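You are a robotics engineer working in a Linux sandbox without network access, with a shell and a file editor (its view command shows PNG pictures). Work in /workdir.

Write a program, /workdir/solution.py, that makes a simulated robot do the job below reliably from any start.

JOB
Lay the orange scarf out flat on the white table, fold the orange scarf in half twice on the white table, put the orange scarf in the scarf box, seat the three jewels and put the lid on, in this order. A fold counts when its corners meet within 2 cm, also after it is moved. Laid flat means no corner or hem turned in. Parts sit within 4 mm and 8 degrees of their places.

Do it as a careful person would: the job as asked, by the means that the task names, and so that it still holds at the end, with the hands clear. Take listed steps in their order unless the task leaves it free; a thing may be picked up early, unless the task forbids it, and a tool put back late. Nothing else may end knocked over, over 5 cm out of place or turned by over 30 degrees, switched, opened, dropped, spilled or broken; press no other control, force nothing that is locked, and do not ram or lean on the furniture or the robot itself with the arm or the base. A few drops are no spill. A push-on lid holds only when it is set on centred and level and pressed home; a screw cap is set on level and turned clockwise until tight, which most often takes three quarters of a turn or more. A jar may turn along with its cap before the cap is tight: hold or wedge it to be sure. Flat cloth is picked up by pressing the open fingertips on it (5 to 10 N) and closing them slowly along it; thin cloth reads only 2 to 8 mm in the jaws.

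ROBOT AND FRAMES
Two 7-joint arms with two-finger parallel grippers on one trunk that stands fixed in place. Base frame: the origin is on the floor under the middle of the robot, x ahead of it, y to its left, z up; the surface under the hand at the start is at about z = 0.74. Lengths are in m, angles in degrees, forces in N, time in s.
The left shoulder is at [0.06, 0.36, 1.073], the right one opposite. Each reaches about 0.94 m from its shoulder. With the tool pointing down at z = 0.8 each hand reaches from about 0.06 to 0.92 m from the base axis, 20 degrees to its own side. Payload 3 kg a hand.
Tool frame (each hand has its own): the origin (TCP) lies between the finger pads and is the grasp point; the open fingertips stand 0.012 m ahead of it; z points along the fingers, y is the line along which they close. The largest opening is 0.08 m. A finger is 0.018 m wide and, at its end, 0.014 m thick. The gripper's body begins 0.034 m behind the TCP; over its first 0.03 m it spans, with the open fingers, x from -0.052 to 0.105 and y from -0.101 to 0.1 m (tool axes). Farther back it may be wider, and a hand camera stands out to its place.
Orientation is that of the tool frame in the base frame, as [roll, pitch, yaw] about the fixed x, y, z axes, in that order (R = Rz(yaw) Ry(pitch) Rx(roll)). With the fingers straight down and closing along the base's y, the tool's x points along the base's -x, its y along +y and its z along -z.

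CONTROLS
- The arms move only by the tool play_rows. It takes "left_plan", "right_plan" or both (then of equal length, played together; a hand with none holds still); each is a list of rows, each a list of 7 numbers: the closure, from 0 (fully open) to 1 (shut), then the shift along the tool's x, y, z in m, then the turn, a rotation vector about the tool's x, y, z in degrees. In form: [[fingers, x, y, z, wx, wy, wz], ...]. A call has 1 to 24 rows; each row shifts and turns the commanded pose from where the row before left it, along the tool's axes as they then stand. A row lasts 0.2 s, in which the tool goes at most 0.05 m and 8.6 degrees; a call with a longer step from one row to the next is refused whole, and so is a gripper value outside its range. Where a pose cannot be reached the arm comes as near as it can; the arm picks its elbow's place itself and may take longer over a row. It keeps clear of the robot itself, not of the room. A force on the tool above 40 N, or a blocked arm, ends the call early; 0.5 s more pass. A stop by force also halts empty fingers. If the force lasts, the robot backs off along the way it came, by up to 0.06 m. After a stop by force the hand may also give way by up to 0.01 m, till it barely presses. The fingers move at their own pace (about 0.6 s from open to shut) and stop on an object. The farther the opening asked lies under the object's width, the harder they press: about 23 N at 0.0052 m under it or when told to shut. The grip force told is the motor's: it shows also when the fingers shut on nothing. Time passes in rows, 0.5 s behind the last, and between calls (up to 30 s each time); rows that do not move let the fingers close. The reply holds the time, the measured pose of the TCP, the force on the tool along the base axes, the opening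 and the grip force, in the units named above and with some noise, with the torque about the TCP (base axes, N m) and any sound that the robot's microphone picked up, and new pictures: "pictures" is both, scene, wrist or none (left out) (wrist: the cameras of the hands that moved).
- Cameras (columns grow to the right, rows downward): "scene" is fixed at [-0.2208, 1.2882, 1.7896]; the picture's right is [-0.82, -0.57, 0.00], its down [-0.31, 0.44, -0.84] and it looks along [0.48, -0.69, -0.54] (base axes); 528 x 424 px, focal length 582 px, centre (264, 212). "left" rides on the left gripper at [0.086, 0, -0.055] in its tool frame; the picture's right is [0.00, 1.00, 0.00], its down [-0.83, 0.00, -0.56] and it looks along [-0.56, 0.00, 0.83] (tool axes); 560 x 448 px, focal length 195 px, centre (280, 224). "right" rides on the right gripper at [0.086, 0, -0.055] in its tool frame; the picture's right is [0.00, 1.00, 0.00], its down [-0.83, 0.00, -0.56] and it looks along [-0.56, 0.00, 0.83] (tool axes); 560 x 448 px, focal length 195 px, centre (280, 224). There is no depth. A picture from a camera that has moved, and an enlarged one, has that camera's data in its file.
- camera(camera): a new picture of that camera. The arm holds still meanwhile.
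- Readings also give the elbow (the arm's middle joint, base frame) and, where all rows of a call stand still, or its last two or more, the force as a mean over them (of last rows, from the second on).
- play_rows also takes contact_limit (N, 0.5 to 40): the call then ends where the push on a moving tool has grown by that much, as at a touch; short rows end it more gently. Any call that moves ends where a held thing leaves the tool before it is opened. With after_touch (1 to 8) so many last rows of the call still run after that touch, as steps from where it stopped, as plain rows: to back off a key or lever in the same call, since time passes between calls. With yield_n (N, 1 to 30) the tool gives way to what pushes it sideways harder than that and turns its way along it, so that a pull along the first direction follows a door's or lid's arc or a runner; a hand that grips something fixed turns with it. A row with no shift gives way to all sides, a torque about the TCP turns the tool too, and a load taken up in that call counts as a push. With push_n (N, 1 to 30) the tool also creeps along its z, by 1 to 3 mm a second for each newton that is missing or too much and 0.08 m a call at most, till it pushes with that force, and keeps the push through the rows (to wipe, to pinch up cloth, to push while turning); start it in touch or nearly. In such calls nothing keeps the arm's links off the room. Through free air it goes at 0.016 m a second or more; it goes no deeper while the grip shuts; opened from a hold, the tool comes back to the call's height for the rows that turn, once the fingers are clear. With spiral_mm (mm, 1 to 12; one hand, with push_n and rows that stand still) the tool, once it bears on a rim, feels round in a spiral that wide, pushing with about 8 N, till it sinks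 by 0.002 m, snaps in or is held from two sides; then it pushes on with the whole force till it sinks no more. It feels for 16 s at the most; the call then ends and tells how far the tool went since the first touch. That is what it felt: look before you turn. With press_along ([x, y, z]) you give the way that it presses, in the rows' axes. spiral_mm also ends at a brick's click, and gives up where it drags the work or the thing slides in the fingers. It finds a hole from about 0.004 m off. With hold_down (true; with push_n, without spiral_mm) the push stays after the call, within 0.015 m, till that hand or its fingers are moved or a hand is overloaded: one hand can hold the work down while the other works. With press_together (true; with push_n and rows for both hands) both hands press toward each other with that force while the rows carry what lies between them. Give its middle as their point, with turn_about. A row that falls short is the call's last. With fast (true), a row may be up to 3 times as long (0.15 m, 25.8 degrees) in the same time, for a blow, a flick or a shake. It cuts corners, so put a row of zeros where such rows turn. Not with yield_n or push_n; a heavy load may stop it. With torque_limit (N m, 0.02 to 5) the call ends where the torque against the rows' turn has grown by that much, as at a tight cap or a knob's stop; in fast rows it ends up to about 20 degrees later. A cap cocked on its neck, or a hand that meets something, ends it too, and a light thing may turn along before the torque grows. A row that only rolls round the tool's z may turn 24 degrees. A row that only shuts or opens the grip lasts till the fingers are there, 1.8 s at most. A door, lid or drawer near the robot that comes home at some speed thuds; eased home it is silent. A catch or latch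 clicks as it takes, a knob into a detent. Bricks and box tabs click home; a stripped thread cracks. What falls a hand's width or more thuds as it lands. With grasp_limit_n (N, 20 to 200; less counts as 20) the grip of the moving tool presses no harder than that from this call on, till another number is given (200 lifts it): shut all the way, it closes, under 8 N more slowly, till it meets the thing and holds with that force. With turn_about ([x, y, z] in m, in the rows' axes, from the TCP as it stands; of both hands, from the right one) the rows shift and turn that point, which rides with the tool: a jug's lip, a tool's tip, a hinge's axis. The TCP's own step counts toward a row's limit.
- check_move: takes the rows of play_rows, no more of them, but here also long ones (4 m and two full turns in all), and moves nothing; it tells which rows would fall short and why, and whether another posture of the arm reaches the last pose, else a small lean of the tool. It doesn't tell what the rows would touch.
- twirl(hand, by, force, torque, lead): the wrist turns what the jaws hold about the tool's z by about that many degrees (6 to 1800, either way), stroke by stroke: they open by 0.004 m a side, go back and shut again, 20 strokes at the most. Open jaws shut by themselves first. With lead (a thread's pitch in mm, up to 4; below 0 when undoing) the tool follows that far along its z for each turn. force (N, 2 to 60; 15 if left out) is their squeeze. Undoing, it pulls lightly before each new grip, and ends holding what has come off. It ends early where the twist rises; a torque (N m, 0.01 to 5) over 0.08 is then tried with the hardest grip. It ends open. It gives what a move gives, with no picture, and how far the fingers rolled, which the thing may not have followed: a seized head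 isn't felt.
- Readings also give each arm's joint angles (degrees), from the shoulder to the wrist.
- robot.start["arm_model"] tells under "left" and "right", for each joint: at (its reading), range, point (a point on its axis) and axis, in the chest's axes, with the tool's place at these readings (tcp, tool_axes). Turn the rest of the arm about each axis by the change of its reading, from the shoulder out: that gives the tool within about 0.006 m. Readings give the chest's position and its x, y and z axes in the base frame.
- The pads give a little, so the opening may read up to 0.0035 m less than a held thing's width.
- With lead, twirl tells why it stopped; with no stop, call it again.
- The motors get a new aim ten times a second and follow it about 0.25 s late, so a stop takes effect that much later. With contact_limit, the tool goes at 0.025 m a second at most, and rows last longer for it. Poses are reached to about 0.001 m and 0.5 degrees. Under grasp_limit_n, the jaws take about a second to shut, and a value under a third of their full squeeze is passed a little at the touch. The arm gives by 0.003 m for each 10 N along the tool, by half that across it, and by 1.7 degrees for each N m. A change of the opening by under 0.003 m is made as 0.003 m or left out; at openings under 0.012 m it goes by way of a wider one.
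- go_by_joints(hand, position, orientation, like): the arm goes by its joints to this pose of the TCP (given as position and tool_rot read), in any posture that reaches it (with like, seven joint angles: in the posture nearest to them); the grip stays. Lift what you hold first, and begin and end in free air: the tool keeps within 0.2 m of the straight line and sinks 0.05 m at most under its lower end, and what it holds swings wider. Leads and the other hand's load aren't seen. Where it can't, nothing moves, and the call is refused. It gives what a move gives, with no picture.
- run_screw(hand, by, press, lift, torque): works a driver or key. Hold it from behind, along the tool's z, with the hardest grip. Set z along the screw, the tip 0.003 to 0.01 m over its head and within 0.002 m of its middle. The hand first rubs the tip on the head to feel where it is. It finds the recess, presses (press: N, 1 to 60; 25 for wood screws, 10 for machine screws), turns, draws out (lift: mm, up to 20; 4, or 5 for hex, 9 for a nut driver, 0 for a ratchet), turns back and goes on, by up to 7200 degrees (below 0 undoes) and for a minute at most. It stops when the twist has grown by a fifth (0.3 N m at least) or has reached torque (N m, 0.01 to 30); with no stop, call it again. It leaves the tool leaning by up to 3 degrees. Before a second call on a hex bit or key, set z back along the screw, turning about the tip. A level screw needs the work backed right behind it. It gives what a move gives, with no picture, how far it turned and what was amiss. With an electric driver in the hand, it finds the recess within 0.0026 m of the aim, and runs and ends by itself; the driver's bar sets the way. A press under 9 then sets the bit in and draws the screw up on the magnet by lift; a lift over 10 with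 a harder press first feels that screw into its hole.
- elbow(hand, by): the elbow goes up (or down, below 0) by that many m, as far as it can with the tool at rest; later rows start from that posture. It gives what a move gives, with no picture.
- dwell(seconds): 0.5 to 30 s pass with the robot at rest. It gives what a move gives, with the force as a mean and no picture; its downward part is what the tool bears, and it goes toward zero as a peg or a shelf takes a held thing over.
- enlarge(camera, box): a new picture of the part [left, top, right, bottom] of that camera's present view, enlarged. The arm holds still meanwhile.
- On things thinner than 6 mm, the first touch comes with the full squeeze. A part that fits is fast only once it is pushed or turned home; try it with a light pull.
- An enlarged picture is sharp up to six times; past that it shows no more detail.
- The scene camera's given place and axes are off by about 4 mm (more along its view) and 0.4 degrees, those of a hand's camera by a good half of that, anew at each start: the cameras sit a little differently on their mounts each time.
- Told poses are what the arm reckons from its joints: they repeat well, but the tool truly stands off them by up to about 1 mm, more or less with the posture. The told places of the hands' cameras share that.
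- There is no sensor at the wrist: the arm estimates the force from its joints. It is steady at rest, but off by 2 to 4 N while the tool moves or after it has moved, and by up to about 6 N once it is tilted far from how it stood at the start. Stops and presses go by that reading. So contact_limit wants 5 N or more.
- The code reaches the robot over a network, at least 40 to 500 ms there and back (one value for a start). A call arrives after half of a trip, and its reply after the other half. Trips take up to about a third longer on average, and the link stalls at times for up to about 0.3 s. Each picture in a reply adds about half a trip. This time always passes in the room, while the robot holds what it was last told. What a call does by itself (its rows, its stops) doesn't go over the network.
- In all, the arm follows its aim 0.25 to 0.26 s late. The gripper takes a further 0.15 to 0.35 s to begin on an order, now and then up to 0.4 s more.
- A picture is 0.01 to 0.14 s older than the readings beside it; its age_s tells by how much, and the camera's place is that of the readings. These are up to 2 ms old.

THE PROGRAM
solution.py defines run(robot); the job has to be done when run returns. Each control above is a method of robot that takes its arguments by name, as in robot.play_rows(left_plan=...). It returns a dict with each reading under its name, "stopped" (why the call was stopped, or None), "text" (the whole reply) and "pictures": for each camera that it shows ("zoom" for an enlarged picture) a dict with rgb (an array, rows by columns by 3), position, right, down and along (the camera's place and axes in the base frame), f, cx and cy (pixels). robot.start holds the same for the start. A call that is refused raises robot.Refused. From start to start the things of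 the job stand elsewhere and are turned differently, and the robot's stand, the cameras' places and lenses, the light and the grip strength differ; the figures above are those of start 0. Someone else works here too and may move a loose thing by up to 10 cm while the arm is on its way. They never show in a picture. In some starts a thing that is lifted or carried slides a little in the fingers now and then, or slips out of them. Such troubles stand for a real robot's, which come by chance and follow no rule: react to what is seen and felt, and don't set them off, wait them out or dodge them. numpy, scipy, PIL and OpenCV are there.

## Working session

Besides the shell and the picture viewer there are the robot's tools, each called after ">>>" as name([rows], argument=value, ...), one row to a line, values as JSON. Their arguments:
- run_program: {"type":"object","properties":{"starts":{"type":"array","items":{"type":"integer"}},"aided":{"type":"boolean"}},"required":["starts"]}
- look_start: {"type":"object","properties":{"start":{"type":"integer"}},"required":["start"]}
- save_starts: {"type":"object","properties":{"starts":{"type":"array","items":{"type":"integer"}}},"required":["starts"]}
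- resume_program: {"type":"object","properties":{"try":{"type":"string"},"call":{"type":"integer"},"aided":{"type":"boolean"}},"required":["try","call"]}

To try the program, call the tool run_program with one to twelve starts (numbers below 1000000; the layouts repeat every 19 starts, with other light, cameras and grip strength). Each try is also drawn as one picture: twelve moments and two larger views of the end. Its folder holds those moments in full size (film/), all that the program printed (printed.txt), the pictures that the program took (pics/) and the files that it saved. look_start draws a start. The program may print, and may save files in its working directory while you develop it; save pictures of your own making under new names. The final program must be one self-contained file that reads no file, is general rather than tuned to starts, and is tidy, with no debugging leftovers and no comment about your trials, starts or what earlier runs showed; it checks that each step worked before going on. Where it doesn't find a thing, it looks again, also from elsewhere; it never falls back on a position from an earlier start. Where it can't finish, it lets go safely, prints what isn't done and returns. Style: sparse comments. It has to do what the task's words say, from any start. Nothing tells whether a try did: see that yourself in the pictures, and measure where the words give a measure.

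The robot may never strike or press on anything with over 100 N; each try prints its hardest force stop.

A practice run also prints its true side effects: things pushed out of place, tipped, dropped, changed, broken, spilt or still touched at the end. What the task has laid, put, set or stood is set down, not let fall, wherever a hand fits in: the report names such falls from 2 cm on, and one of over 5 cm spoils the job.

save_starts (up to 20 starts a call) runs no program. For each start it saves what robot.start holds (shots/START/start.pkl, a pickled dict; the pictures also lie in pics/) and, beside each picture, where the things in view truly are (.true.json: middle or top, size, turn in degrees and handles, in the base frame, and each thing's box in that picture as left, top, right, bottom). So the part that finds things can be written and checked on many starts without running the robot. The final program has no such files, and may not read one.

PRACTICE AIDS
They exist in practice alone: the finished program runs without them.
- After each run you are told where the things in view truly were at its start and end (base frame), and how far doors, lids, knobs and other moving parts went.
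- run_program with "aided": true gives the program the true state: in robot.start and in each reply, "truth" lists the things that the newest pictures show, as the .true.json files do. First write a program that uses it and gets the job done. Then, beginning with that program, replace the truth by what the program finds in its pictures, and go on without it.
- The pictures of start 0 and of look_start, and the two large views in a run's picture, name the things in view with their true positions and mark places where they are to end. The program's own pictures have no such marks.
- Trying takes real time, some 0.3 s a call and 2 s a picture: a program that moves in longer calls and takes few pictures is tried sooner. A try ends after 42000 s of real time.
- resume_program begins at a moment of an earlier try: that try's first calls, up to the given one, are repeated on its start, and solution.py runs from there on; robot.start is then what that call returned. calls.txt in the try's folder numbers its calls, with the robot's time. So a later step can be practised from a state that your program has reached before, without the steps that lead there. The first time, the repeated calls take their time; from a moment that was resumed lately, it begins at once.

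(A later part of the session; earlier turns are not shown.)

```bash
cd /workdir && sed -n 260,295p src/d_scarf.py && cat src/dev.py build.sh && cat src/a_base.py
```

```text
        """Wipes the curl out of a corner from within, with fingertips that glide just above the cloth."""
        legs = []
        for back, aside in starts:
            end = 0.005 + abs(aside) / 10, -aside / 10
            legs += [self.over(hand, corner, back, aside, z + 0.035, 0.045), self.over(hand, corner, back, aside, z, 0.012),
                     self.over(hand, corner, *end, z, 0.01), {'rows': 1}, self.over(hand, corner, *end, z + 0.035, 0.035)]
        self.rig.play(self.over(hand, corner, *starts[0], z + 0.08, 0.048), *legs)

    def smooth(self, sheet, keys):
        """Wipes these corners of the spread scarf with one hand while the other holds it down."""
        rig, starts = self.rig, np.array([(0.07, 0), (0.088, 0.068), (0.088, -0.068)])
        for pair in ((Sheet.NEAR_LEFT, Sheet.FAR_RIGHT), (Sheet.FAR_LEFT, Sheet.NEAR_RIGHT)):
            corners = {hand: sheet.pointing(key) for hand, key in zip(HANDS, pair)}
            hands = [hand for hand, key in zip(HANDS, pair) if key in keys
                     and self.bench.room(corners[hand].at(*-np.vstack([starts, (0, 0)]).T), 'scarf').min() > 0.015]
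            if not hands:
                continue
            above = {**self.over('left', corners['left'], 0.11, 0, 0.86, 0.048), **self.over('right', corners['right'], 0.11, 0, 0.86, 0.048)}
            rig.park('right')
            rig.play(above)
            for hand in hands:
                other = OTHER[hand]
                rig.play(self.over(other, corners[other], 0.11, 0, TABLE + 0.02, 0.035))
                rig.play(self.over(other, corners[other], 0.11, 0, TABLE, 0.005), contact_limit=12)
                self.wipe(hand, corners[hand], TABLE + 0.003, starts)
                D.log('wiped', hand, pair[HANDS.index(hand)], D.last.get(other + '_contact_force'))  #D
                rig.go(other, z=TABLE + 0.05)
            rig.play(above)
        return self.watch()

    def slide(self, frames, spots, gap):
        """Presses on the scarf and slides it from the first frame through the others.

        Each hand's spot is its place and its yaw in those frames, and its lean.
        """
        rig = self.rig


import os, pickle, sys, time  #D
class Dev:  #D
    def __init__(s):  #D
        s.truth, s.t, s.pics, s.cap = {}, 0, [], 165  #D
        try: s.start = int(os.getcwd().split('start')[-1])  #D
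        except ValueError: s.start = 0  #D
        s.var = s.start // 19; s.tab = 0.024; s.t0 = time.time()  #D
    def log(s, *a):  #D
        f = lambda v: np.round(v, 4).tolist() if isinstance(v, (np.ndarray, float, np.floating)) else v  #D
        print(f'{s.t:5.0f}|{(time.time() - s.t0) / 60:.0f}', *map(f, a), file=open('log.txt', 'a'))  #D
    def reply(s, r):  #D
        s.t = r.get('clock', s.t); s.last = r  #D
        if time.time() - s.t0 > s.cap * 60: s.cap = 1e9; s.log('CAP'); raise SystemExit  #D
        if r.get('truth'): s.truth = {**s.truth, **{t['name']: t for t in r['truth']}}  #D
        ex = [x[:170] for x in r.get('text', '').split('\n') if not x.startswith(('left_', 'right_', 'chest', 'clock', 'left joints allow', 'right joints allow', 'stops so far')) and 'changed by as much as was asked' not in x]  #D
        if ex and s.t and 'zoom' not in r.get('pictures', {}): s.log('   TEXT', ex)  #D
    def picture(s, r, hand, rig):  #D
        s.reply(r)  #D
        s.pics.append(dict(pic={**r['pictures']['zoom'], 'rgb': cv2.imencode('.jpg', np.ascontiguousarray(r['pictures']['zoom']['rgb']).astype(np.uint8), [cv2.IMWRITE_JPEG_QUALITY, 97, cv2.IMWRITE_JPEG_SAMPLING_FACTOR, cv2.IMWRITE_JPEG_SAMPLING_FACTOR_444])[1]}, tag=sys._getframe(2).f_code.co_name, hand=hand, t=s.t, truth=s.truth, pose=dict(rig.pose), mount=rig.mount[hand], white=rig.white.get(hand)))  #D
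        pickle.dump(s.pics[-1], open('log.pkl', 'ab'))  #D
    def cloth(s, tag, *a):  #D
        t = s.truth.get('orange scarf', {}); c = np.array(t.get('own_corners', [[0, 0, 0]] * 4))  #D
        d = sorted(int(1000 * np.linalg.norm(c[i] - c[j])) for i in range(4) for j in range(i))  #D
        s.log(tag, *a, 'T', str(t.get('own_corners')).replace(' ', '').replace('0.', '.'), t.get('lies_open'), 'd', str(d).replace(' ', ''))  #D
    def trouble(s, trouble, rig):  #D
        import traceback; s.log('TROUBLE', trouble, [f.name for f in traceback.extract_tb(sys.exc_info()[2])], {h: p.round(3).tolist() for h, p in rig.pose.items()}, rig.width)  #D
    def true(s, name):  #D
        t = s.truth.get({'ring': 'scarf ring', 'box': 'scarf box', 'lid': 'scarf box lid'}.get(name, name), {})  #D
        return t.get('centre'), t.get('yaw'), t.get('tilt')  #D
D = Dev()  #D
def print(*a, _p=print, **k):  #D
    _p(*a, **{'file': open('log.txt', 'a'), **k})  #D
#!/bin/bash
cd /workdir
cat src/a_base.py src/dev.py src/b_rig.py src/c_table.py src/d_scarf.py $(ls src/e_*.py 2>/dev/null) > /tmp/full.py
if [ "$1" = final ]; then cat src/a_base.py src/b_rig.py src/c_table.py src/d_scarf.py $(ls src/e_*.py 2>/dev/null) | grep -v '#D$' > solution.py; else cp /tmp/full.py solution.py; fi
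python3 -m py_compile solution.py && wc -l solution.py
"""Lays the scarf flat, folds it twice, packs it with the three jewels and closes the box."""
import cv2
import numpy as np
from scipy import ndimage
from scipy.optimize import least_squares
from scipy.spatial import cKDTree
from scipy.spatial.transform import Rotation
from scipy.stats import theilslopes

HANDS = ('left', 'right')
SIDE = {'left': 1, 'right': -1}
OTHER = {'left': 'right', 'right': 'left'}
OPEN = 0.08
TIP = 0.012
CAMERA_OFFSET = 0.086
REACH = 0.785
WIDE, FULL = (105, 0, 455, 280), (0, 0, 560, 448)
CARRY = 0.062

TABLE = 0.74
TABLE_SIZE = (0.51, 1.28)
SCARF = 0.35
BOX_SIZE, BOX_TOP = np.array([0.222, 0.278]), TABLE + 0.046
LID_SIZE, LID_TOP, RIBBON = np.array([0.231, 0.287]), TABLE + 0.020, 0.0225
INSERT_TOP = TABLE + 0.029
INSIDE, INSIDE_SIZE, BOX_FLOOR = (0.0, -0.028), (0.212, 0.212), TABLE + 0.004
POCKETS = {'ring': (-0.068, 0.108), 'round brooch': (0.0, 0.108), 'square brooch': (0.068, 0.108)}
WIDTH = {'ring': 0.029, 'round brooch': 0.040, 'square brooch': 0.028, 'lid': 0.025}
HEIGHT = {'ring': 0.024, 'round brooch': 0.018, 'square brooch': 0.017, 'lid': 0.043}
DEPTH = {'ring': 0.013, 'round brooch': 0.008, 'square brooch': 0.008, 'lid': 0.018}


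class Trouble(Exception):
    """A step did not work out."""


class GiveUp(Exception):
    """A step has been tried often enough."""


# ---------------------------------------------------------------- geometry

def unit(v):
    return np.asarray(v, float) / np.linalg.norm(v)


def heading(v):
    return float(np.degrees(np.arctan2(v[1], v[0])))


def toward(yaw):
    return np.array([np.cos(np.radians(yaw)), np.sin(np.radians(yaw))])


def span(p, q):
    return np.linalg.norm(np.asarray(p)[..., :2] - np.asarray(q)[..., :2], axis=-1)


def nearest(angle, to, period=360):
    return to + (angle - to + period / 2) % period - period / 2


def raised(xy, z):
    xy = np.asarray(xy, float)
    return np.concatenate([xy, np.broadcast_to(z, xy.shape[:-1])[..., None]], -1)


def shoulder(hand):
    return np.array([0.06, 0.36 * SIDE[hand]])


def reaches(hand, xy, beyond=0.0):
    """Whether a hand gets to a place on the table with its fingers down; tilted, it gets a little beyond."""
    return span(xy, shoulder(hand)) < REACH + beyond


def drawn_in(hand, xy):
    """The place itself, or the nearest one that a hand gets to with its fingers down."""
    return shoulder(hand) + (xy - shoulder(hand)) * min(1, REACH / span(xy, shoulder(hand)))


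def easy_yaw(hand, xy):
    """The yaw at which the wrist is in the middle of its range."""
    return heading(np.asarray(xy)[:2] - shoulder(hand)) - 45 * SIDE[hand]


def tool_axes(pose):
    return Rotation.from_euler('ZXY', [pose[3], pose[5], 180 - pose[4]], degrees=True).as_matrix()


def within_reach(hand, xy, z, yaw, lean=0.0):
    """A pose whose fingers point outward just as far as the arm needs to get there."""
    away = toward(heading(np.asarray(xy) - shoulder(hand)) - yaw)
    for tilt in range(0, 44, 2):
        pose = np.array([*xy, z, yaw, lean + tilt * away[0], tilt * away[1]])
        fingers = tool_axes(pose)[:, 2]
        wrist = pose[:3] - 0.21 * fingers - raised(shoulder(hand), 1.073)
        if np.hypot(wrist @ fingers, np.linalg.norm(np.cross(wrist, fingers)) - 0.088) < 0.7:
            break
    return dict(xy=xy, z=z, yaw=yaw, lean=pose[4], roll=pose[5])


class Frame:
    """A place and a turn on the table."""

    def __init__(self, xy, yaw=0.0):
        self.xy, self.yaw = np.array(xy[:2], float), float(yaw)
        self.axes = np.array([toward(yaw), toward(yaw + 90)])

    def at(self, a, b):
        return self.xy + np.stack(np.broadcast_arrays(a, b), -1) @ self.axes

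    def local(self, points):
        return (np.asarray(points)[..., :2] - self.xy) @ self.axes.T

    def distance(self, points, size):
        beyond = np.abs(self.local(points)) - np.asarray(size) / 2
        return np.linalg.norm(np.maximum(beyond, 0), axis=-1) + np.minimum(beyond.max(-1), 0)

    def turning_to(self, other):
        """Frames that lead to the other one; they shift in the first half of the turn."""
        return [Frame(self.xy + min(2 * part, 1) * (other.xy - self.xy), self.yaw + part * (other.yaw - self.yaw))
                for part in np.linspace(0, 1, 2 + int(abs(other.yaw - self.yaw) / 7.5))]

    def border(self, size):
        along, end = np.linspace(-0.5, 0.5, 25), np.full(25, 0.5)
        return self.at(np.r_[along, along, end, -end] * size[0], np.r_[end, -end, along, along] * size[1])

    def grid(self, size, step):
        a, b = (np.arange(-s / 2, s / 2, step) + step / 2 for s in size)
        return self.at(a[:, None], b[None, :])


def rectangle(points, yaw=None):
    """The smallest rectangle round the points: its first axis is the one nearest yaw, or the short one."""
    centre, size, angle = cv2.minAreaRect((points * 1000).astype(np.float32))
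    size = np.array(size) / 1000
    swap = size[0] > size[1] if yaw is None else abs(nearest(angle, yaw, 180) - yaw) > 45
    if swap:
        size, angle = size[::-1], angle + 90
    return Frame(np.array(centre) / 1000, nearest(angle, yaw or 0, 180)), size


# ---------------------------------------------------------------- vision

class View:
    """A picture with its camera, and with the table's colour made neutral."""

    def __init__(self, picture, white, mount):
        self.rgb = cv2.GaussianBlur((picture['rgb'] / white).astype(np.float32), (0, 0), 0.7)
        self.focal = picture['f']
        self.centre = np.array([picture['cx'], picture['cy']]) - 0.5
        self.told = (np.array(picture['position'], float),
                     np.array([picture['right'], picture['down'], picture['along']], float).T)
        self.set_mount(mount)

    def set_mount(self, mount):
        origin, axes = self.told
        self.origin = origin + axes @ mount[:3]
        self.axes = axes @ Rotation.from_rotvec(mount[3:]).as_matrix()

    def pixel(self, points):
        local = (points - self.origin) @ self.axes
        return self.centre + self.focal * local[..., :2] / np.maximum(local[..., 2:], 1e-4)

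    def ray(self, pixels):
        return raised((pixels - self.centre) / self.focal, 1.0) @ self.axes.T

    def on_level(self, pixels, z):
        ray = self.ray(pixels)
        return self.origin[:2] + ray[..., :2] * ((z - self.origin[2]) / ray[..., 2])[..., None]

    def sample(self, points):
        """The colours at a grid of points; black where they are out of view."""
        pixels = np.clip(self.pixel(points), -9, 9999).astype(np.float32)
        return cv2.remap(self.rgb, pixels[..., 0], pixels[..., 1], cv2.INTER_LINEAR)


def table_white(picture):
    """The colour cast of a picture from above, read off the table top."""
    view = View(picture, np.ones(3), np.zeros(6))
    pixels = view.sample(raised(Frame((0.63, 0.7 * view.origin[1])).grid((0.38, 0.6), 0.002), TABLE)).reshape(-1, 3)
    bright = pixels[pixels[:, 1] > 0.66 * np.percentile(pixels[:, 1], 70)]
    pale = bright[(bright.min(1) > 0.64 * bright.max(1)) & (bright.max(1) < 252)]
    return np.median(pale / pale[:, :1], 0)


class Colours:
    """Colour classes of a white-balanced picture."""

    def __init__(self, rgb):
        red, green, blue = np.moveaxis(rgb + 2.0, -1, 0)
        self.seen = rgb.sum(-1) > 0
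        self.warmth = warmth = 1 - blue / red
        hue = (green - blue) / np.maximum(red - blue, 1)
        lit = red > 22
        yellow = np.interp(red, (235, 254), (0.57, 0.67))  # overexposed orange looks yellower
        self.orange = lit & (warmth > 0.4) & (hue > 0.3) & (hue < yellow)
        self.bleached = (red > 248) & (warmth > 0.28) & (hue > 0.3) & (hue < 0.8)
        self.gold = lit & (warmth > 0.42) & (hue >= yellow + 0.02) & (hue < 0.9)
        self.red = lit & (green < 0.82 * red) & (abs(blue - green) < 0.22 * (red - green))
        self.pink = (red > 130) & (green > 0.6 * red) & (green < 0.88 * red) & (blue > green)
        self.teal = (green > 1.4 * red) & (green > 45)
        self.purple = (green < 0.8 * red) & (blue - green > 0.35 * (red - green))
        self.warm = (warmth > 0.15) & (hue > 0.25) & (hue < 0.9)


def disc(radius):
    return cv2.getStructuringElement(cv2.MORPH_ELLIPSE, (2 * max(1, round(radius)) + 1,) * 2)


def morph(mask, operation, radius):
    return cv2.morphologyEx(mask.astype(np.uint8), operation, disc(radius)).astype(bool)


def blobs(mask, least):
    """The connected parts of a mask that have at least so many cells, the largest first."""
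    labels, _ = ndimage.label(mask)
    sizes = np.bincount(labels.ravel())[1:]
    return [labels == i + 1 for i in np.argsort(-sizes) if sizes[i] >= least]


def convex(mask):
    hull = cv2.convexHull(cv2.findNonZero(mask.astype(np.uint8)))
    return cv2.fillConvexPoly(np.zeros(mask.shape, np.uint8), hull, 1).astype(bool)


def cloth_mask(rgb, step):
    colours = Colours(rgb)
    core = morph(colours.orange | colours.bleached, cv2.MORPH_OPEN, 0.002 / step)
    parts = blobs(morph(core, cv2.MORPH_CLOSE, 0.009 / step), 4e-4 / step ** 2)
    body = max(parts, key=lambda part: (part & colours.orange).sum(), default=np.zeros_like(core))
    if (body & colours.orange).sum() < 3e-4 / step ** 2:
        return np.zeros_like(core)
    fringe = morph(body, cv2.MORPH_DILATE, 0.012 / step) & colours.warm
    jewel = morph(colours.gold & (colours.warmth > 0.5) & ~colours.bleached, cv2.MORPH_OPEN, 0.001 / step)
    mask = morph((body & core) | (fringe & ~jewel), cv2.MORPH_OPEN, 0.001 / step)
    return ndimage.binary_fill_holes(blobs(morph(mask, cv2.MORPH_CLOSE, 0.008 / step), 1)[0])


def table_border(view, frame, width, depth):
    """How far along the frame's first axis the bright table top begins."""
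    grid = frame.grid((depth, width), 0.001)
    rgb = view.sample(raised(grid, TABLE))
    light = rgb.min(-1)
    rise = np.where((rgb[6:, :, 0] > 0) & (rgb[:-6, :, 0] > 0), light[6:] - light[:-6], 0)
    profile = np.median(rise, 1)
    if profile.max() < 20:
        raise Trouble('the edge of the table was not seen')
    return frame.local(grid[3:-3, 0][profile > 0.7 * profile.max()])[:, 0].mean()


def rim_pixels(view, frame, size, top, reach):
    """Pixels on the outline of a purple cuboid, with the side and the height of each."""
    found = []
    blur = 14
    step = 2.5 * np.linalg.norm(raised(frame.xy, top) - view.origin) / view.focal / (blur - 2)
    inward = np.arange(reach + blur * step, -reach - blur * step, -step)
    for axis in (0, 1):
        for sign in (-1, 1):
            wall_shows = sign * frame.local(view.origin)[axis] > size[axis] / 2
            z = TABLE if wall_shows else top
            across = sign * (size[axis] / 2 + inward)[None, :]
            along = np.linspace(-0.42, 0.42, 28)[:, None] * size[1 - axis]
            points = raised(frame.at(*((across, along) if axis == 0 else (along, across))), z)
            rgb = view.sample(points)
            colours = Colours(rgb)
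            for line, green, purple, seen in zip(points, rgb[..., 1], colours.purple, colours.seen):
                first = np.argmax(purple)
                if not blur < first < len(line) - blur or not seen[first - blur:first + blur + 1].all():
                    continue
                drop = np.maximum(-np.diff(green[first - blur:first + blur + 1]), 0) ** 2
                if green[first - blur] > 1.3 * green[first + blur]:
                    edge = first - blur + 0.5 + drop @ np.arange(len(drop)) / drop.sum()
                    found.append([*view.pixel(line[0] + edge * (line[1] - line[0])), z, axis, sign])
    return np.array(found).reshape(-1, 5)


def rim_errors(view, rim, frame, size):
    axis = rim[:, 3].astype(int)
    local = frame.local(view.on_level(rim[:, :2], rim[:, 2]))
    return rim[:, 4] * local[np.arange(len(rim)), axis] - size[axis] / 2


def fit_cuboid(view, frame, size, top):
    """Refines the place of the box or the lid on its outline; None if the outline does not fit."""
    for reach in (0.04, 0.015, 0.008):
        rim = rim_pixels(view, frame, size, top, reach)
        if min((rim[:, 3] == axis).sum() for axis in (0, 1)) < 16:
            return None
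        fit = least_squares(lambda v: rim_errors(view, rim, Frame(v, v[2]), size), [*frame.xy, frame.yaw],
                            loss='soft_l1', f_scale=0.002, x_scale=[1, 1, 400])
        frame = Frame(fit.x, fit.x[2])
    return frame if np.median(np.abs(fit.fun)) < 0.004 and len(rim) > 50 else None


def find_cuboids(view, area):
    """The box and the lid among the purple things on the table."""
    step, found = 0.003, {}
    grid = area.grid(TABLE_SIZE, step)
    purple = Colours(view.sample(raised(grid, TABLE + 0.03))).purple
    purple = sum(blobs(purple, 12), np.zeros_like(purple))
    for group in blobs(morph(purple, cv2.MORPH_DILATE, 0.03 / step), 0.02 / step ** 2):
        blob = group & purple
        frame, size = rectangle(grid[blob])
        if np.abs(size - LID_SIZE).max() > 0.05:
            continue
        solid = blob.sum() * step ** 2 > 0.55 * size.prod()
        frame = fit_cuboid(view, frame, *((LID_SIZE, LID_TOP) if solid else (BOX_SIZE, BOX_TOP)))
        if frame:
            found['lid' if solid else 'box'] = frame
    return found


def turned_to_insert(view, box):
    """The box's frame with its second axis toward the insert."""
    def warmth(end):
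        strip = Frame(box.at(0, end * 0.1), box.yaw).grid((0.16, 0.04), 0.003)
        colours = Colours(view.sample(raised(strip, INSERT_TOP)))
        return np.median(colours.warmth[~colours.purple])
    return box if warmth(1) > warmth(-1) else Frame(box.xy, box.yaw + 180)


def find_jewels(view, grid, step, floor=TABLE, allowed=True):
    """The jewels that show on a grid over the table, as the points that each covers."""
    colours = Colours(view.sample(raised(grid, floor + 0.016)))
    found = {}

    def take(name, mask, least, most):
        mask = mask & allowed
        for group in blobs(morph(mask, cv2.MORPH_DILATE, 0.004 / step), least / step ** 2):
            blob = convex(group & mask)
            if least < blob.sum() * step ** 2 < most and (group & mask).sum() > 0.2 * blob.sum():
                found[name] = grid[blob]
                return

    red = morph((colours.red | colours.pink) & allowed, cv2.MORPH_OPEN, 0.002 / step)
    cloth = morph(colours.orange, cv2.MORPH_OPEN, 0.004 / step)
    take('round brooch', morph(colours.teal, cv2.MORPH_OPEN, 0.002 / step), 3e-4, 16e-4)
    take('square brooch', red, 2e-4, 9e-4)
    take('ring', colours.gold & ~morph(red, cv2.MORPH_DILATE, 0.016 / step) & ~morph(cloth, cv2.MORPH_CLOSE, 0.008 / step),
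         3.5e-4, 16e-4)
    return found


def sharpness(points, tip, radius):
    """The share of a disc round the tip that the cloth covers: a quarter at a flat corner."""
    return (span(points, tip) < radius).sum() * 1e-6 / (np.pi * radius ** 2)


def inward(points, tip):
    return unit(points[span(points, tip) < 0.05].mean(0) - tip)


def flare(points, tip, side, radius):
    """The angle between a frame at a tip of the cloth and its outline on one side, so far from the tip."""
    ring = tip.local(points[np.abs(span(points, tip.xy) - radius) < 0.002])
    return np.degrees(np.arctan2(side * ring[:, 1], ring[:, 0])).max(initial=0)


class Sheet:
    """The scarf from above: its points a millimetre apart, and the four straight sides that fit its outline."""

    CORNERS = NEAR_LEFT, NEAR_RIGHT, FAR_RIGHT, FAR_LEFT = (-1, 1), (-1, -1), (1, -1), (1, 1)

    def __init__(self, points):
        self.points = points
        self.frame, self.size = rectangle(points, 0)
        self.area = len(points) * 1e-6
        local = self.frame.local(points)
        sides = {(axis, sign): self.fit_side(local, axis, sign) for axis in (0, 1) for sign in (-1, 1)}
        self.corner, self.tip, self.missing = {}, {}, {}
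        for key in self.CORNERS:
            (a, b), (c, d) = sides[0, key[0]], sides[1, key[1]]
            self.corner[key] = self.frame.at(*np.linalg.lstsq([[1, -a], [-c, 1]], [b, d], rcond=None)[0])
            self.tip[key] = points[np.argmax(local @ key)]
            self.missing[key] = span(points, self.corner[key]).min()
        self.middle = np.mean(list(self.corner.values()), 0)
        self.sides = np.array([span(self.corner[key], self.corner[self.CORNERS[i - 3]]) for i, key in enumerate(self.CORNERS)])

    def fit_side(self, local, axis, sign):
        places = np.linspace(-0.38, 0.38, 15) * self.size[1 - axis]
        outmost = [sign * (sign * local[np.abs(local[:, 1 - axis] - place) < 0.002, axis]).max(initial=-1) for place in places]
        return theilslopes(outmost, places)[:2]

    def pointing(self, key):
        """A frame at a corner that points outward along its bisector."""
        return Frame(self.corner[key], self.frame.yaw + heading(key))

    def matches(self, size, slack):
        """Whether the near, right, far and left side are as long as those of a rectangle, with all its corners there."""
        return (np.abs(self.sides - np.tile(size[::-1], 2)).max() < slack and max(self.missing.values()) < slack
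                and self.area > (1 - 3 * slack) * np.prod(size))

    def has_near_hem(self, slack):
        ends = self.tip[self.NEAR_LEFT], self.tip[self.NEAR_RIGHT]
        return (self.area > 0.6 * SCARF ** 2 and -slack < span(*ends) - SCARF < 0.02 and abs(heading(ends[0] - ends[1]) - 90) < 25
                and cKDTree(self.points[::7]).query(np.linspace(*ends, 30))[0].max() < 0.015)
```

```bash
cd /workdir && cat src/b_rig.py
```

```text
# ---------------------------------------------------------------- arms

class Rig:
    """Moves the hands and takes pictures.

    A pose is x, y, z, yaw, lean, roll and the gap of the jaws. With the three angles at zero the
    fingers point down and the camera is on the robot's side; lean tips the hand over its camera.
    """

    KEYS = ('x', 'y', 'z', 'yaw', 'lean', 'roll', 'gap')

    def __init__(self, robot):
        self.robot = robot
        self.pose, self.axes, self.width, self.joints, self.white = {}, {}, {}, {}, {}
        self.mount = {hand: np.zeros(6) for hand in HANDS}
        self.read(robot.start)
        if not self.pose: self.read(robot.dwell(seconds=0.5))  #D
        self.gap = dict(self.width)
        self.gap = {h: 0 if w < 0.01 else w for h, w in self.width.items()}  #D

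    def read(self, reply):
        D.reply(reply)  #D
        for hand in HANDS:
            if hand + '_position' not in reply: continue  #D
            position = np.array(reply[hand + '_position'], float)
            turn = Rotation.from_euler('xyz', reply[hand + '_tool_rot'], degrees=True)
            yaw, roll, pitch = turn.as_euler('ZXY', degrees=True)
            before = self.pose[hand][3] if hand in self.pose else easy_yaw(hand, position)
            self.pose[hand] = np.array([*position, nearest(yaw, before), 180 - pitch % 360, roll])
            self.axes[hand] = turn.as_matrix()
            self.width[hand], self.joints[hand] = reply[hand + '_grip_width'], reply[hand + '_joint angles']
        return reply

    def changed(self, pose, target):
        pose = pose.copy()
        for key, value in target.items():
            pose[slice(2) if key == 'xy' else self.KEYS.index(key)] = value
        return pose

    def plan(self, legs):
        hands = [hand for hand in HANDS if any(hand in leg for leg in legs)]
        now = {hand: np.append(self.pose[hand], self.gap[hand]) for hand in hands}
        axes = dict(self.axes)
        rows, poses = {hand: [] for hand in hands}, {hand: [] for hand in hands}
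        for leg in legs:
            change, count = {}, leg.get('rows', 1)
            for hand in hands:
                change[hand] = move = self.changed(now[hand], leg.get(hand, {})) - now[hand]
                count = max(count, np.linalg.norm(move[:3]) / leg.get('step', 0.048),
                            np.hypot(abs(move[3]) + abs(move[5]), move[4]) / 8.3)
            count = int(np.ceil(count - 1e-6))
            for hand in hands:
                for _ in range(count):
                    now[hand] = now[hand] + change[hand] / count
                    turned = tool_axes(now[hand])
                    shift = axes[hand].T @ change[hand][:3] / count
                    turn = Rotation.from_matrix(axes[hand].T @ turned).as_rotvec(degrees=True)
                    rows[hand].append([float(v) for v in (np.clip(1 - now[hand][6] / OPEN, 0, 1), *shift, *turn)])
                    poses[hand].append(now[hand])
                    axes[hand] = turned
        return rows, poses

    def send(self, rows, goals, **options):
        try:
            reply = self.robot.play_rows(**{f'{hand}_plan': plan for hand, plan in rows.items()}, **options)
        except self.robot.Refused as refusal:
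            raise Trouble(f'a move was refused ({refusal})') from refusal
        for hand, goal in goals.items():
            self.pose[hand][3] = (self.pose[hand][3] + goal[3]) / 2  # the yaw is counted on through a half turn
            self.gap[hand] = round(max(goal[6], 0.0), 5)
        return self.read(reply)['stopped']

    def off_by(self, goals):
        errors = np.abs([self.pose[hand] - goal[:6] for hand, goal in goals.items()])
        return max(errors[:, :3].max(), errors[:, 3:].max() / 400)

    def play(self, *legs, **options):
        """Plays legs of the form {hand: {key: value}, 'step': m a row, 'rows': at least so many}.

        With options a stop is an outcome and is returned; without, a stop or a missed pose is a Trouble.
        """
        rows, poses = self.plan(legs)
        total = len(next(iter(rows.values())))
        for first in range(0, total, 24):
            last = min(first + 24, total) - 1
            goals = {hand: poses[hand][last] for hand in rows}
            stopped = self.send({hand: plan[first:last + 1] for hand, plan in rows.items()}, goals, **options)
            if not stopped and 'push_n' not in options and 0.008 < self.off_by(goals) < 0.04:
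                rest, _ = self.plan([{hand: dict(zip(self.KEYS, goal)) for hand, goal in goals.items()}])
                stopped = self.send(rest, goals, **options)
            if stopped and options:
                return stopped
            if stopped:
                raise Trouble(stopped)
            if 'push_n' not in options and self.off_by(goals) > 0.012:
                raise Trouble('a hand did not reach its pose')
        return None

    def go(self, hand, **target):
        self.play({hand: target})

    def rise(self, hand, z):
        if self.pose[hand][2] < z - 0.005:
            self.go(hand, z=z)

    def swing(self, hand, like, **target):
        """Takes a hand by its joints through the air to a pose, in the posture nearest the given one."""
        goal = self.changed(np.append(self.pose[hand], self.gap[hand]), target)
        turn = Rotation.from_matrix(tool_axes(goal)).as_euler('xyz', degrees=True)
        before = self.joints[hand]  #D
        try:
            reply = self.robot.go_by_joints(hand=hand, position=goal[:3].tolist(), orientation=turn.tolist(),
                                            like=[float(angle) for angle in like])
        except self.robot.Refused as refusal:
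            raise Trouble(f'the {hand} arm could not change its posture ({refusal})') from refusal
        self.pose[hand][3] = goal[3]
        if self.read(reply)['stopped']:
            raise Trouble(reply['stopped'])
        D.log('swing', hand, np.array(before).astype(int), np.array(self.joints[hand]).astype(int))  #D

    def twisted(self, hand):
        """Whether the elbow has swung far round or the wrist has flipped over."""
        joints = self.joints[hand]
        return abs(joints[0] + SIDE[hand] * heading(self.pose[hand][:2] - shoulder(hand))) > 70 or abs(joints[4]) > 80

    def untwist(self, hand):
        """Brings an arm with an empty hand back to its ordinary posture, high over the table's edge."""
        if not self.twisted(hand):
            return
        x, y, z = self.pose[hand][:3]
        try:
            self.play(*[{hand: leg} for leg in (dict(z=0.87), dict(x=max(x, 0.5), z=0.96)) if leg['z'] > z] or [{hand: {}}])
        except Trouble:
            if self.pose[hand][2] < 0.87:
                raise
        self.swing(hand, [0, 0, 0, 140, 0, 55, 0], xy=(0.52, 0.34 * SIDE[hand]), z=1.05, yaw=0, lean=0, roll=0)

    def travel(self, hand, xy, z, yaw, gap=OPEN):
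        """Takes an empty hand over the things on the table to a pose."""
        self.untwist(hand)
        legs = [{hand: dict(z=0.87)}] if self.pose[hand][2] < 0.86 else []
        self.play(*legs, {hand: dict(within_reach(hand, xy, z, yaw), gap=gap)})

    def park(self, *hands):
        for hand in hands:
            self.untwist(hand)
        goal = {hand: dict(xy=(0.36, 0.6 * SIDE[hand]), z=1.05, yaw=0, lean=0, roll=0, gap=OPEN) for hand in hands
                if span(self.pose[hand], (0.36, 0.6 * SIDE[hand])) > 0.02}
        low = {hand: dict(z=0.9) for hand in goal if self.pose[hand][2] < 0.87}
        if goal:
            self.play(*([low] if low else []), goal)

    def look(self, hand, box=WIDE, around=None, radius=0.0):
        """An enlarged picture of a part of the hand camera's view, or of a ball round a point."""
        if around is not None:
            local = self.axes[hand].T @ (around - self.pose[hand][:3]) - (CAMERA_OFFSET, 0, -0.055)
            right, down, along = local[1], local @ (-0.83, 0, -0.56), local @ (-0.56, 0, 0.83)
            half = np.clip(230 * radius / along, 40, 224) * np.array([1.25, 1.0])
            middle = np.clip(np.array([280, 224]) + 195 * np.array([right, down]) / along, half, (560, 448) - half)
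            box = (*(middle - half), *(middle + half))
        picture = self.robot.enlarge(camera=hand, box=[int(v) for v in box])
        D.picture(picture, hand, self)  #D
        picture = picture['pictures']['zoom']
        if hand not in self.white:
            self.white[hand] = table_white(picture)
        return View(picture, self.white[hand], self.mount[hand])
```

```bash
cd /workdir && cat src/c_table.py
```

```text
# ---------------------------------------------------------------- the table and the rigid things

class Bench:
    """Keeps track of what is on the table, and moves the jewels and the lid."""

    WORK_SIZE = np.array([0.46, 0.43])

    def __init__(self, rig):
        self.rig = rig
        self.table = self.edge = self.box = self.lid = self.work = None
        self.jewels, self.held, self.seated, self.closed = {}, {}, [], False
        self.cloth = np.zeros((0, 2))
        self.surveys = 0

    def survey(self, hands=HANDS):
        """Looks over the table with the free hands, each time from other places."""
        rig = self.rig
        for _ in range(3):
            x, y, z = ((0.54, 0.4, 1.18), (0.5, 0.33, 1.25), (0.58, 0.47, 1.2))[self.surveys % 3]
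            self.surveys += 1
            rig.play({hand: dict(z=max(rig.pose[hand][2], 0.9)) for hand in hands},
                     {hand: dict(xy=(x, y * SIDE[hand]), z=z, yaw=0, lean=0, roll=0, gap=OPEN) for hand in hands})
            views = [rig.look(hand) for hand in hands]
            if self.table is None:
                self.edge = 0.42 + np.mean([table_border(view, Frame((0.42, 0.8 * view.origin[1])), 0.25, 0.2) for view in views])
                end = -0.6 + table_border(views[1], Frame((self.edge + 0.25, -0.6), 90), 0.25, 0.36)
                self.table = Frame(np.array([self.edge, end]) + 0.009 + np.array(TABLE_SIZE) / 2)
            rig.play({hands[0]: dict(y=0.0), **{hand: dict(xy=(0.36, -0.6), z=1.05) for hand in hands[1:]}})
            views.insert(0, rig.look(hands[0]))
            found = {}
            for view in views:
                found.update({name: (frame, view) for name, frame in find_cuboids(view, self.table).items()})
            if 'box' in found and self.box:
                self.box = Frame(found['box'][0].xy, nearest(found['box'][0].yaw, self.box.yaw, 180))
            elif 'box' in found:
                self.box = turned_to_insert(*found['box'][::-1])
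            if 'lid' in found:
                self.lid = found['lid'][0]
            if all(name in found or hand not in hands for name, hand in (('box', 'left'), ('lid', 'right'))):
                break
        if self.box is None or self.lid is None:
            raise Trouble('the box or the lid was not found')
        self.note_small_things(views)
        D.log('survey', self.edge, self.table.xy, 'box', self.box.xy, self.box.yaw, D.true('box'), 'lid', self.lid.xy, self.lid.yaw, D.true('lid'), {n: p.round(3).tolist() for n, p in self.jewels.items()})  #D

    def in_sight(self, view, grid):
        """Which places of the table are not hidden by the box or the lid."""
        pixels = view.pixel(raised(grid, TABLE + 0.016))
        return np.all([frame.distance(view.on_level(pixels, z), size) > 0.004
                       for frame, size, top in ((self.box, BOX_SIZE, BOX_TOP), (self.lid, LID_SIZE, LID_TOP))
                       for z in (TABLE, top)], 0)

    def note_small_things(self, views):
        step = 0.0015
        grid = self.table.grid(TABLE_SIZE, step)
        sightings, cloth = [], np.zeros(grid.shape[:2], bool)
        for view in views:
            for name, points in find_jewels(view, grid, step, allowed=self.in_sight(view, grid)).items():
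                sightings.append((-abs(points[:, 1].mean() - view.origin[1]), name, points.mean(0)))
            cloth |= cloth_mask(view.sample(raised(grid, TABLE + 0.005)), step)
        self.jewels = {name: xy for name, xy in self.jewels.items()
                       if self.level(xy) > TABLE or min(abs(xy[1] - view.origin[1]) for view in views) > 0.3}
        self.jewels.update({name: xy for _, name, xy in sorted(sightings, key=lambda s: s[0]) if name not in self.seated})
        self.cloth = grid[::4, ::4][cloth[::4, ::4]]

    def level(self, xy):
        """The height of what a jewel would lie on at a place."""
        if self.box.distance(xy, BOX_SIZE) < 0:
            return INSERT_TOP if self.box.local(xy)[1] > 0.078 else TABLE + 0.014
        return LID_TOP if self.lid.distance(xy, LID_SIZE) < 0 else TABLE

    def room(self, points, but=None, within=(0, 0)):
        """The distance from points to the nearest thing; to the rim of the box or the lid if within lies inside it."""
        gaps = [frame.distance(points, size) * np.sign(frame.distance(within, size))
                for name, frame, size in (('box', self.box, BOX_SIZE), ('lid', self.lid, LID_SIZE)) if name != but]
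        gaps += [span(points, xy) - WIDTH[name] * 0.6 for name, xy in self.jewels.items() if name != but]
        if len(self.cloth) and but != 'scarf' and self.box.distance(within, BOX_SIZE) > 0:
            gaps.append(cKDTree(self.cloth).query(points)[0])
        return np.min(gaps, 0)

    def finger_room(self, xy, yaw, gap, but):
        across = np.array([-0.016, 0, 0, 0.016]) + gap / 2 * np.array([-1, -1, 1, 1])
        return self.room(Frame(xy, yaw).at(np.array([[-0.01], [0.01]]), across), but, xy).min()

    def choose_work_area(self):
        """The strip of the table on which the scarf is handled: beside the box, as central as may be."""
        depth, width = self.WORK_SIZE
        outline = self.box.border(BOX_SIZE)
        box_limit = outline[outline[:, 0] < self.edge + depth, 1].min(initial=1) - width / 2
        lid_limit = self.lid.border(LID_SIZE)[:, 1].max() + width / 2
        lane = min(box_limit - 0.002, np.clip(lid_limit + 0.002, 0.0, 0.07))
        self.rig.travel('left', (self.edge + 0.12, lane), 1.13, 0)
        self.edge += table_border(self.rig.look('left'), Frame((self.edge, lane)), 0.5, 0.04)
        self.work = Frame((self.edge + depth / 2, lane))
        D.log('work', self.work.xy, self.edge)  #D

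    def in_the_way(self):
        names = [name for name, xy in self.jewels.items() if self.work.distance(xy, self.WORK_SIZE) < 0.025]
        return ['lid'] * bool(self.work.distance(self.lid.border(LID_SIZE), self.WORK_SIZE).min() < -0.008) + names

    def free_spot(self, name, wish, hands, keep_out=False):
        """The free place nearest the wished one, within the reach of these hands; None if there is none."""
        spots = self.table.grid(TABLE_SIZE, 0.015).reshape(-1, 2)
        spots = spots[np.all([reaches(hand, spots, -0.04) for hand in hands], 0)]
        if name == 'lid':
            shapes = [(yaw, Frame((0, 0), yaw).grid(LID_SIZE + 0.02, 0.025).reshape(-1, 2)) for yaw in (self.lid.yaw, 0, 90)]
        else:
            shapes = [(0, np.array([radius * toward(yaw) for yaw in range(0, 360, 30) for radius in (0.02, 0.05)]))]
        options = []
        for yaw, shape in shapes:
            points = spots[:, None] + shape
            fits = (self.table.distance(points, TABLE_SIZE) < -0.003) & (self.room(points, name) > 0.018)
            if keep_out:
                fits &= self.work.distance(points, self.WORK_SIZE) > 0.005
            options += [Frame(xy, yaw) for xy in spots[fits.all(1)]]
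        return min(options, key=lambda frame: span(frame.xy, wish), default=None)

    def grip_yaw(self, hand, name, xy, turn=None):
        """The yaw that leaves the fingers the most room round a jewel, and that room."""
        easy = easy_yaw(hand, xy) + 30 * SIDE[hand]
        yaws = easy + np.arange(-90, 90, 15) if turn is None else nearest(turn, easy, 90) + np.array([-90, 0, 90]) * SIDE[hand]
        leeway = 135 if reaches(hand, xy) else 46
        options = [(yaw, self.finger_room(xy, yaw, WIDTH[name] + 0.016, name)) for yaw in yaws
                   if abs(yaw - heading(xy - shoulder(hand)) + 0.3 * (leeway - 46) * SIDE[hand]) < leeway]
        return max(options, key=lambda option: min(option[1], 0.015) - 2e-5 * abs(option[0] - easy))

    def close_look(self, hand, name, xy):
        """A jewel's middle and turn, seen from straight above."""
        floor, yaw = self.level(xy), self.grip_yaw(hand, name, xy)[0]
        if not reaches(hand, xy + CAMERA_OFFSET * toward(yaw)):
            yaw = easy_yaw(hand, xy) - 60 * SIDE[hand]
        self.rig.travel(hand, xy + CAMERA_OFFSET * toward(yaw), floor + 0.125, yaw, WIDTH[name] + 0.016)
        view = self.rig.look(hand, around=raised(xy, floor), radius=0.05)
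        grid = Frame(xy).grid((0.1, 0.1), 0.0004)
        points = find_jewels(view, grid, 0.0004, floor, floor > TABLE or self.in_sight(view, grid)).get(name)
        D.log('close', name, None if points is None else points.mean(0), None if points is None else rectangle(points, 0)[0].yaw, D.true(name))  #D
        if points is None:
            raise Trouble(f'the {name} is not where it was')
        return Frame(points.mean(0), rectangle(points, 0)[0].yaw)

    def make_way(self, hand):
        if self.rig.gap[OTHER[hand]] > 0.001:
            self.rig.park(OTHER[hand])

    def take_jewel(self, hand, name, lean=0):
        self.make_way(hand)
        for _ in range(3):
            guess = self.jewels[name]
            jewel = self.close_look(hand, name, guess)
            self.jewels[name] = jewel.xy
            if span(jewel.xy, guess) < 0.015:
                break
        yaw = self.grip_yaw(hand, name, jewel.xy, jewel.yaw if name == 'square brooch' else None)[0]
        floor = self.level(jewel.xy)
        height = TIP + (DEPTH[name] if floor == TABLE else 0.003)
        self.rig.play({hand: dict(within_reach(hand, jewel.xy, floor + height, yaw, lean), z=floor + 0.11)},
                      {hand: dict(z=floor + height + 0.03)})
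        self.grip(hand, name, jewel.xy, floor, height)

    def grip(self, hand, name, xy, floor, height):
        """Grips a thing with the tool's middle at this height over what it lies on, and lifts it."""
        rig = self.rig
        if rig.play({hand: dict(xy=xy, z=floor + height), 'step': 0.005}, contact_limit=12):
            raise Trouble(f'the fingers met something above the {name}')
        rig.play({hand: dict(gap=0)}, {'rows': 1})
        D.log('grip', name, rig.width[hand], rig.pose[hand], D.true(name))  #D
        if not -0.006 < rig.width[hand] - WIDTH[name] < 0.003:
            raise Trouble(f'the {name} was missed')
        self.jewels.pop(name, None)
        self.held[hand] = (name, height)
        rig.play({hand: dict(z=floor + height + 0.012), 'step': 0.006}, {hand: dict(z=floor + height + CARRY), 'step': 0.03})

    def has(self, hand):
        return hand in self.held and self.rig.width[hand] > WIDTH[self.held[hand][0]] / 2

    def carry(self, hand, xy, yaw):
        self.rig.play({hand: dict(xy=xy, yaw=yaw), 'step': 0.04})
        if not self.has(hand):
            raise Trouble('something slipped from the fingers')

    def lower(self, hand, xy, yaw, first, last):
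        """Lowers what a hand holds, from the first height on slowly, till it touches; tells whether it did."""
        self.rig.play({hand: dict(xy=xy, yaw=yaw, z=first), 'step': 0.02}, {'rows': 1})
        touched = self.rig.play({hand: dict(xy=xy, yaw=yaw, z=last), 'step': 0.002}, contact_limit=6)
        if not self.has(hand):
            raise Trouble('something slipped from the fingers')
        return bool(touched)

    def release(self, hand):
        name, _ = self.held.pop(hand)
        z = self.rig.pose[hand][2]
        self.rig.play({hand: dict(gap=WIDTH[name] + 0.008)}, {'rows': 2}, {hand: dict(z=z + 0.03), 'step': 0.015})

    def set_down(self, hand, spot):
        name, height = self.held[hand]
        if spot is None:
            raise Trouble(f'there is no free place for the {name}')
        yaw = nearest(spot.yaw, self.rig.pose[hand][3], 180) if name == 'lid' else self.rig.pose[hand][3]
        yaw = nearest(yaw, easy_yaw(hand, spot.xy), 180)
        self.carry(hand, spot.xy, yaw)
        if not self.lower(hand, spot.xy, yaw, TABLE + height + 0.015, TABLE + height - 0.007):
            self.rig.rise(hand, TABLE + height + CARRY)
            raise Trouble(f'the {name} did not touch the table')
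        if name == 'lid':
            self.lid = spot
        else:
            self.jewels[name] = spot.xy
        self.release(hand)
        D.log('set down', name, spot.xy)  #D

    def measure(self, hand, frame, size, top, yaw, z=1.0):
        """The place of the box or the lid, seen from above it."""
        self.rig.travel(hand, frame.xy, z, yaw)
        view = self.rig.look(hand)
        frame = fit_cuboid(view, frame, size, top)
        if frame is None:
            raise Trouble('the box or the lid is not where it was')
        return frame, view

    def take_lid(self, hand):
        self.make_way(hand)
        yaw = nearest(self.lid.yaw, easy_yaw(hand, self.lid.xy), 180)
        self.lid, _ = self.measure(hand, self.lid, LID_SIZE, LID_TOP, yaw)
        D.log('lid', self.lid.xy, self.lid.yaw, D.true('lid'))  #D
        height = LID_TOP - TABLE + TIP + 0.005
        self.rig.play({hand: dict(xy=self.lid.xy, yaw=nearest(self.lid.yaw, yaw, 180), lean=0, roll=0,
                                  z=TABLE + height + 0.03, gap=0.045)})
        self.grip(hand, 'lid', self.lid.xy, TABLE, height)

    def take_lid_again(self, hand):
        """Feels for the lid under the hand, wherever it rests, and takes it by its knob."""
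        rig, height = self.rig, LID_TOP - TABLE + TIP + 0.005
        rig.go(hand, gap=0.06)
        rig.play({hand: dict(z=LID_TOP + TIP - 0.003), 'step': 0.004}, contact_limit=8)
        self.grip(hand, 'lid', rig.pose[hand][:2], rig.pose[hand][2] + 0.005 - height, height)

    def let_go(self, hand):
        """Sets down the jewel or the lid in a hand, if there is one, and lifts the hand clear."""
        rig = self.rig
        if hand in self.held and not self.has(hand):
            name, _ = self.held.pop(hand)
            if name != 'lid':
                self.jewels[name] = rig.pose[hand][:2]
            elif self.box.distance(rig.pose[hand], BOX_SIZE) < 0.19:
                self.take_lid_again(hand)
        if hand in self.held:
            name, height = self.held[hand]
            rig.rise(hand, TABLE + height + CARRY)
            self.set_down(hand, self.free_spot(name, rig.pose[hand][:2], [hand]))
        rig.play({hand: dict(gap=min(OPEN, rig.width[hand] + 0.012))}, {'rows': 2}, grasp_limit_n=200)
        rig.rise(hand, 0.9)

    def move(self, hand, name, spot):
        if spot is None:
            raise Trouble(f'there is no free place for the {name}')
        if name == 'lid':
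            self.take_lid(hand)
        else:
            self.take_jewel(hand, name)
        self.set_down(hand, spot)

    def clear_with_left(self):
        """Takes the jewels that lie free in the work area to beside the box."""
        for name in self.in_the_way():
            if name != 'lid' and reaches('left', self.jewels[name], 0.04) and self.grip_yaw('left', name, self.jewels[name])[1] > 0.008:
                spot = self.free_spot(name, (self.edge, self.box.xy[1] + 0.1), ['left'], True)
                if spot:
                    self.move('left', name, spot)

    def next_to_clear(self):
        """The next thing that the right hand can take out of the work area, and where to."""
        for name in self.in_the_way():
            spot = self.free_spot(name, self.lid.xy if name == 'lid' else (self.edge, self.work.xy[1] - 0.3), ['right'], True)
            if spot and (name == 'lid' or reaches('right', self.jewels[name], 0.07)):
                return name, spot
        return None

    def clear_with_right(self):
        """Takes the lid and the other jewels out of the work area while the scarf is held aside."""
        for _ in range(4):
            try:
                self.survey(['right'])
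                self.cloth = self.cloth[:0]
                while errand := self.next_to_clear():
                    self.move('right', *errand)
                return self.rig.park('right')
            except Trouble as trouble:
                print(f'Trying again: {trouble}.')
                D.trouble(trouble, self.rig)  #D
                self.let_go('right')
        raise Trouble('the work area could not be cleared')

    def calibrate(self, hand, frame, size, top):
        """Finds how a hand's camera sits on its mount, from views of the box's or the lid's outline."""
        self.rig.park(OTHER[hand])
        views = []
        for turn, z in ((80, 1.0), (0, 1.12), (-80, 1.0)):
            frame, view = self.measure(hand, frame, size, top, easy_yaw(hand, frame.xy) + turn * SIDE[hand], z)
            views.append((view, rim_pixels(view, frame, size, top, 0.005)))
        doubt = np.array([0.003] * 3 + [0.006] * 3 + [0.0005] * 2)

        def errors(v):
            parts = [v[:8] / doubt * 0.0005]
            for view, rim in views:
                view.set_mount(v[:6])
                parts.append(rim_errors(view, rim, Frame(v[8:10], v[10]), size + v[6:8]))
            return np.concatenate(parts)

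        fit = least_squares(errors, [0] * 8 + [*frame.xy, frame.yaw], loss='soft_l1', f_scale=0.0005,
                            x_scale=[*doubt, 0.003, 0.003, 0.5])
        D.log('calib', hand, (fit.x * 1000).round(1), np.median(np.abs(fit.fun)) * 1000, D.true('box' if top == BOX_TOP else 'lid'))  #D
        if np.median(np.abs(fit.fun)) > 0.0008:
            raise Trouble('the box or the lid moved while it was measured')
        self.rig.mount[hand] = fit.x[:6]
        return Frame(fit.x[8:10], fit.x[10])

    def prepare(self):
        self.survey()
        if self.work is None:
            self.lid = self.calibrate('right', self.lid, LID_SIZE, LID_TOP)
            self.box = self.calibrate('left', self.box, BOX_SIZE, BOX_TOP)
            self.choose_work_area()

    def bring_to_left(self, name):
        """Sees to it that a thing lies on the bare table where the left hand gets at it."""
        if name != 'lid' and name not in self.jewels:
            raise Trouble(f'the {name} was not found')
        xy = self.lid.xy if name == 'lid' else self.jewels[name]
        if not reaches('left', xy, -0.02) and xy[1] < 0:
            self.move('right', name, self.free_spot(name, (self.edge + 0.15, 0.0), HANDS))
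        elif name != 'lid' and (self.level(xy) > TABLE or not reaches('left', xy)):
            self.move('left', name, self.free_spot(name, (self.edge, xy[1]), ['left']))
        self.rig.park('right')

    def lid_in_hand(self):
        """How far the lid has slid along the left hand's fingers and how far it has turned, by the ribbons on its top."""
        pose, view = self.rig.pose['left'], self.rig.look('left', FULL)
        across, near = np.arange(-0.025, 0.025, 0.0002), np.arange(-0.09, -0.04, 0.004)
        lines = []
        for turn, places in ((0, near), (90, np.r_[near, -near])):
            points = Frame(pose, pose[3] + turn).at(places[:, None], across)
            green = view.sample(raised(points, pose[2] - self.held['left'][1] + LID_TOP - TABLE))[..., 1]
            dark, bright = np.percentile(green, (20, 80), axis=1, keepdims=True)
            ribbon = np.clip(2.5 * (green - dark) / (bright - dark + 1) - 0.75, 0, 1) + 1e-6
            lines.append([*theilslopes(ribbon @ across / ribbon.sum(1), places)[:2], np.median(ribbon.sum(1)) * 0.0002])
        slopes, offsets, widths = np.transpose(lines)
        D.log('ribbon', np.degrees(slopes), offsets, widths, D.true('lid'), pose)  #D
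        if np.ptp(slopes) > 0.03 or np.abs(widths - RIBBON).max() > 0.003:
            raise Trouble('the lid hangs askew in the fingers')
        shift = (CAMERA_OFFSET - offsets[1]) * RIBBON / widths.mean() - CAMERA_OFFSET
        return shift - np.clip(shift, -0.001, 0.001), np.degrees(slopes.mean())

    def insert(self, name, xy, yaw, rim):
        """Puts what the left hand holds into its place; it feels for the pocket if a jewel stays on the rim."""
        rig = self.rig
        on_rim = rim + self.held['left'][1]
        self.carry('left', xy, yaw)
        if name == 'lid':
            shift, turn = self.lid_in_hand()
            xy, yaw = xy - shift * toward(yaw), yaw - turn
        self.lower('left', xy, yaw, on_rim + 0.007, on_rim - DEPTH[name] - 0.003)
        rig.look('left', around=raised(xy, rim), radius=0.05 if name != 'lid' else 0.3); D.log('insert', name, xy, rig.pose['left'], on_rim - rig.pose['left'][2], D.true(name), D.true('box'))  #D
        if name != 'lid' and on_rim - rig.pose['left'][2] < DEPTH[name] - 0.003:
            rig.play({'left': {}, 'rows': 3}, push_n=8, spiral_mm=3.5)
            rig.look('left', around=raised(xy, rim), radius=0.05 if name != 'lid' else 0.3); D.log('spiral', name, rig.pose['left'], on_rim - rig.pose['left'][2], D.true(name), D.true('box'))  #D
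        if on_rim - rig.pose['left'][2] < (0.011 if name == 'lid' else 0.003) or not self.has('left'):
            raise Trouble(f'the {name} did not go into its place')
        self.release('left')

    def press_home(self, name, rim, force):
        """Presses with shut fingers on what is under the left hand; tells by its height whether it is home."""
        rig = self.rig
        home = rim - DEPTH[name] + HEIGHT[name] + TIP
        rig.play({'left': dict(z=home + DEPTH[name] + 0.01)}, {'left': dict(gap=0.002)}, {'left': dict(z=home + DEPTH[name] + 0.002)})
        rig.play({'left': {}, 'rows': 16}, push_n=force)
        error = rig.pose['left'][2] - home
        rig.play({'left': dict(z=home + DEPTH[name] + 0.015), 'step': 0.015})
        rig.look('left', around=raised(rig.pose['left'][:2], rim), radius=0.05 if name != 'lid' else 0.3); D.log('pressed', name, error, D.true(name), D.true('box'))  #D
        return -0.005 < error < 0.0035

    def seat(self, name):
        self.bring_to_left(name)
        yaw = nearest(self.box.yaw + 90, easy_yaw('left', self.box.xy), 180)
        self.box, _ = self.measure('left', self.box, BOX_SIZE, BOX_TOP, yaw, 0.98)
        pocket, yaw, lean = self.box.at(*POCKETS[name]), nearest(self.box.yaw + 90, yaw, 180), 0
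        if not reaches('left', pocket):
            away = heading(pocket - shoulder('left'))
            yaw, lean = nearest(yaw, away, 90) if name == 'square brooch' else away, 8
        D.log('box', self.box.xy, self.box.yaw, D.true('box'))  #D
        self.take_jewel('left', name, lean)
        self.insert(name, pocket, yaw, INSERT_TOP)
        self.jewels[name] = self.rig.pose['left'][:2]
        if not self.press_home(name, INSERT_TOP, 8):
            raise Trouble(f'the {name} is not seated')
        del self.jewels[name]
        self.seated.append(name)

    def close_box(self):
        self.bring_to_left('lid')
        yaw = nearest(self.box.yaw, easy_yaw('left', self.box.xy), 180)
        self.box, _ = self.measure('left', self.box, BOX_SIZE, BOX_TOP, yaw)
        self.take_lid('left')
        self.insert('lid', self.box.xy, nearest(self.box.yaw, yaw, 180), BOX_TOP)
        if not self.press_home('lid', BOX_TOP, 18):
            self.take_lid_again('left')
            raise Trouble('the lid is not home')
        self.closed = True
```

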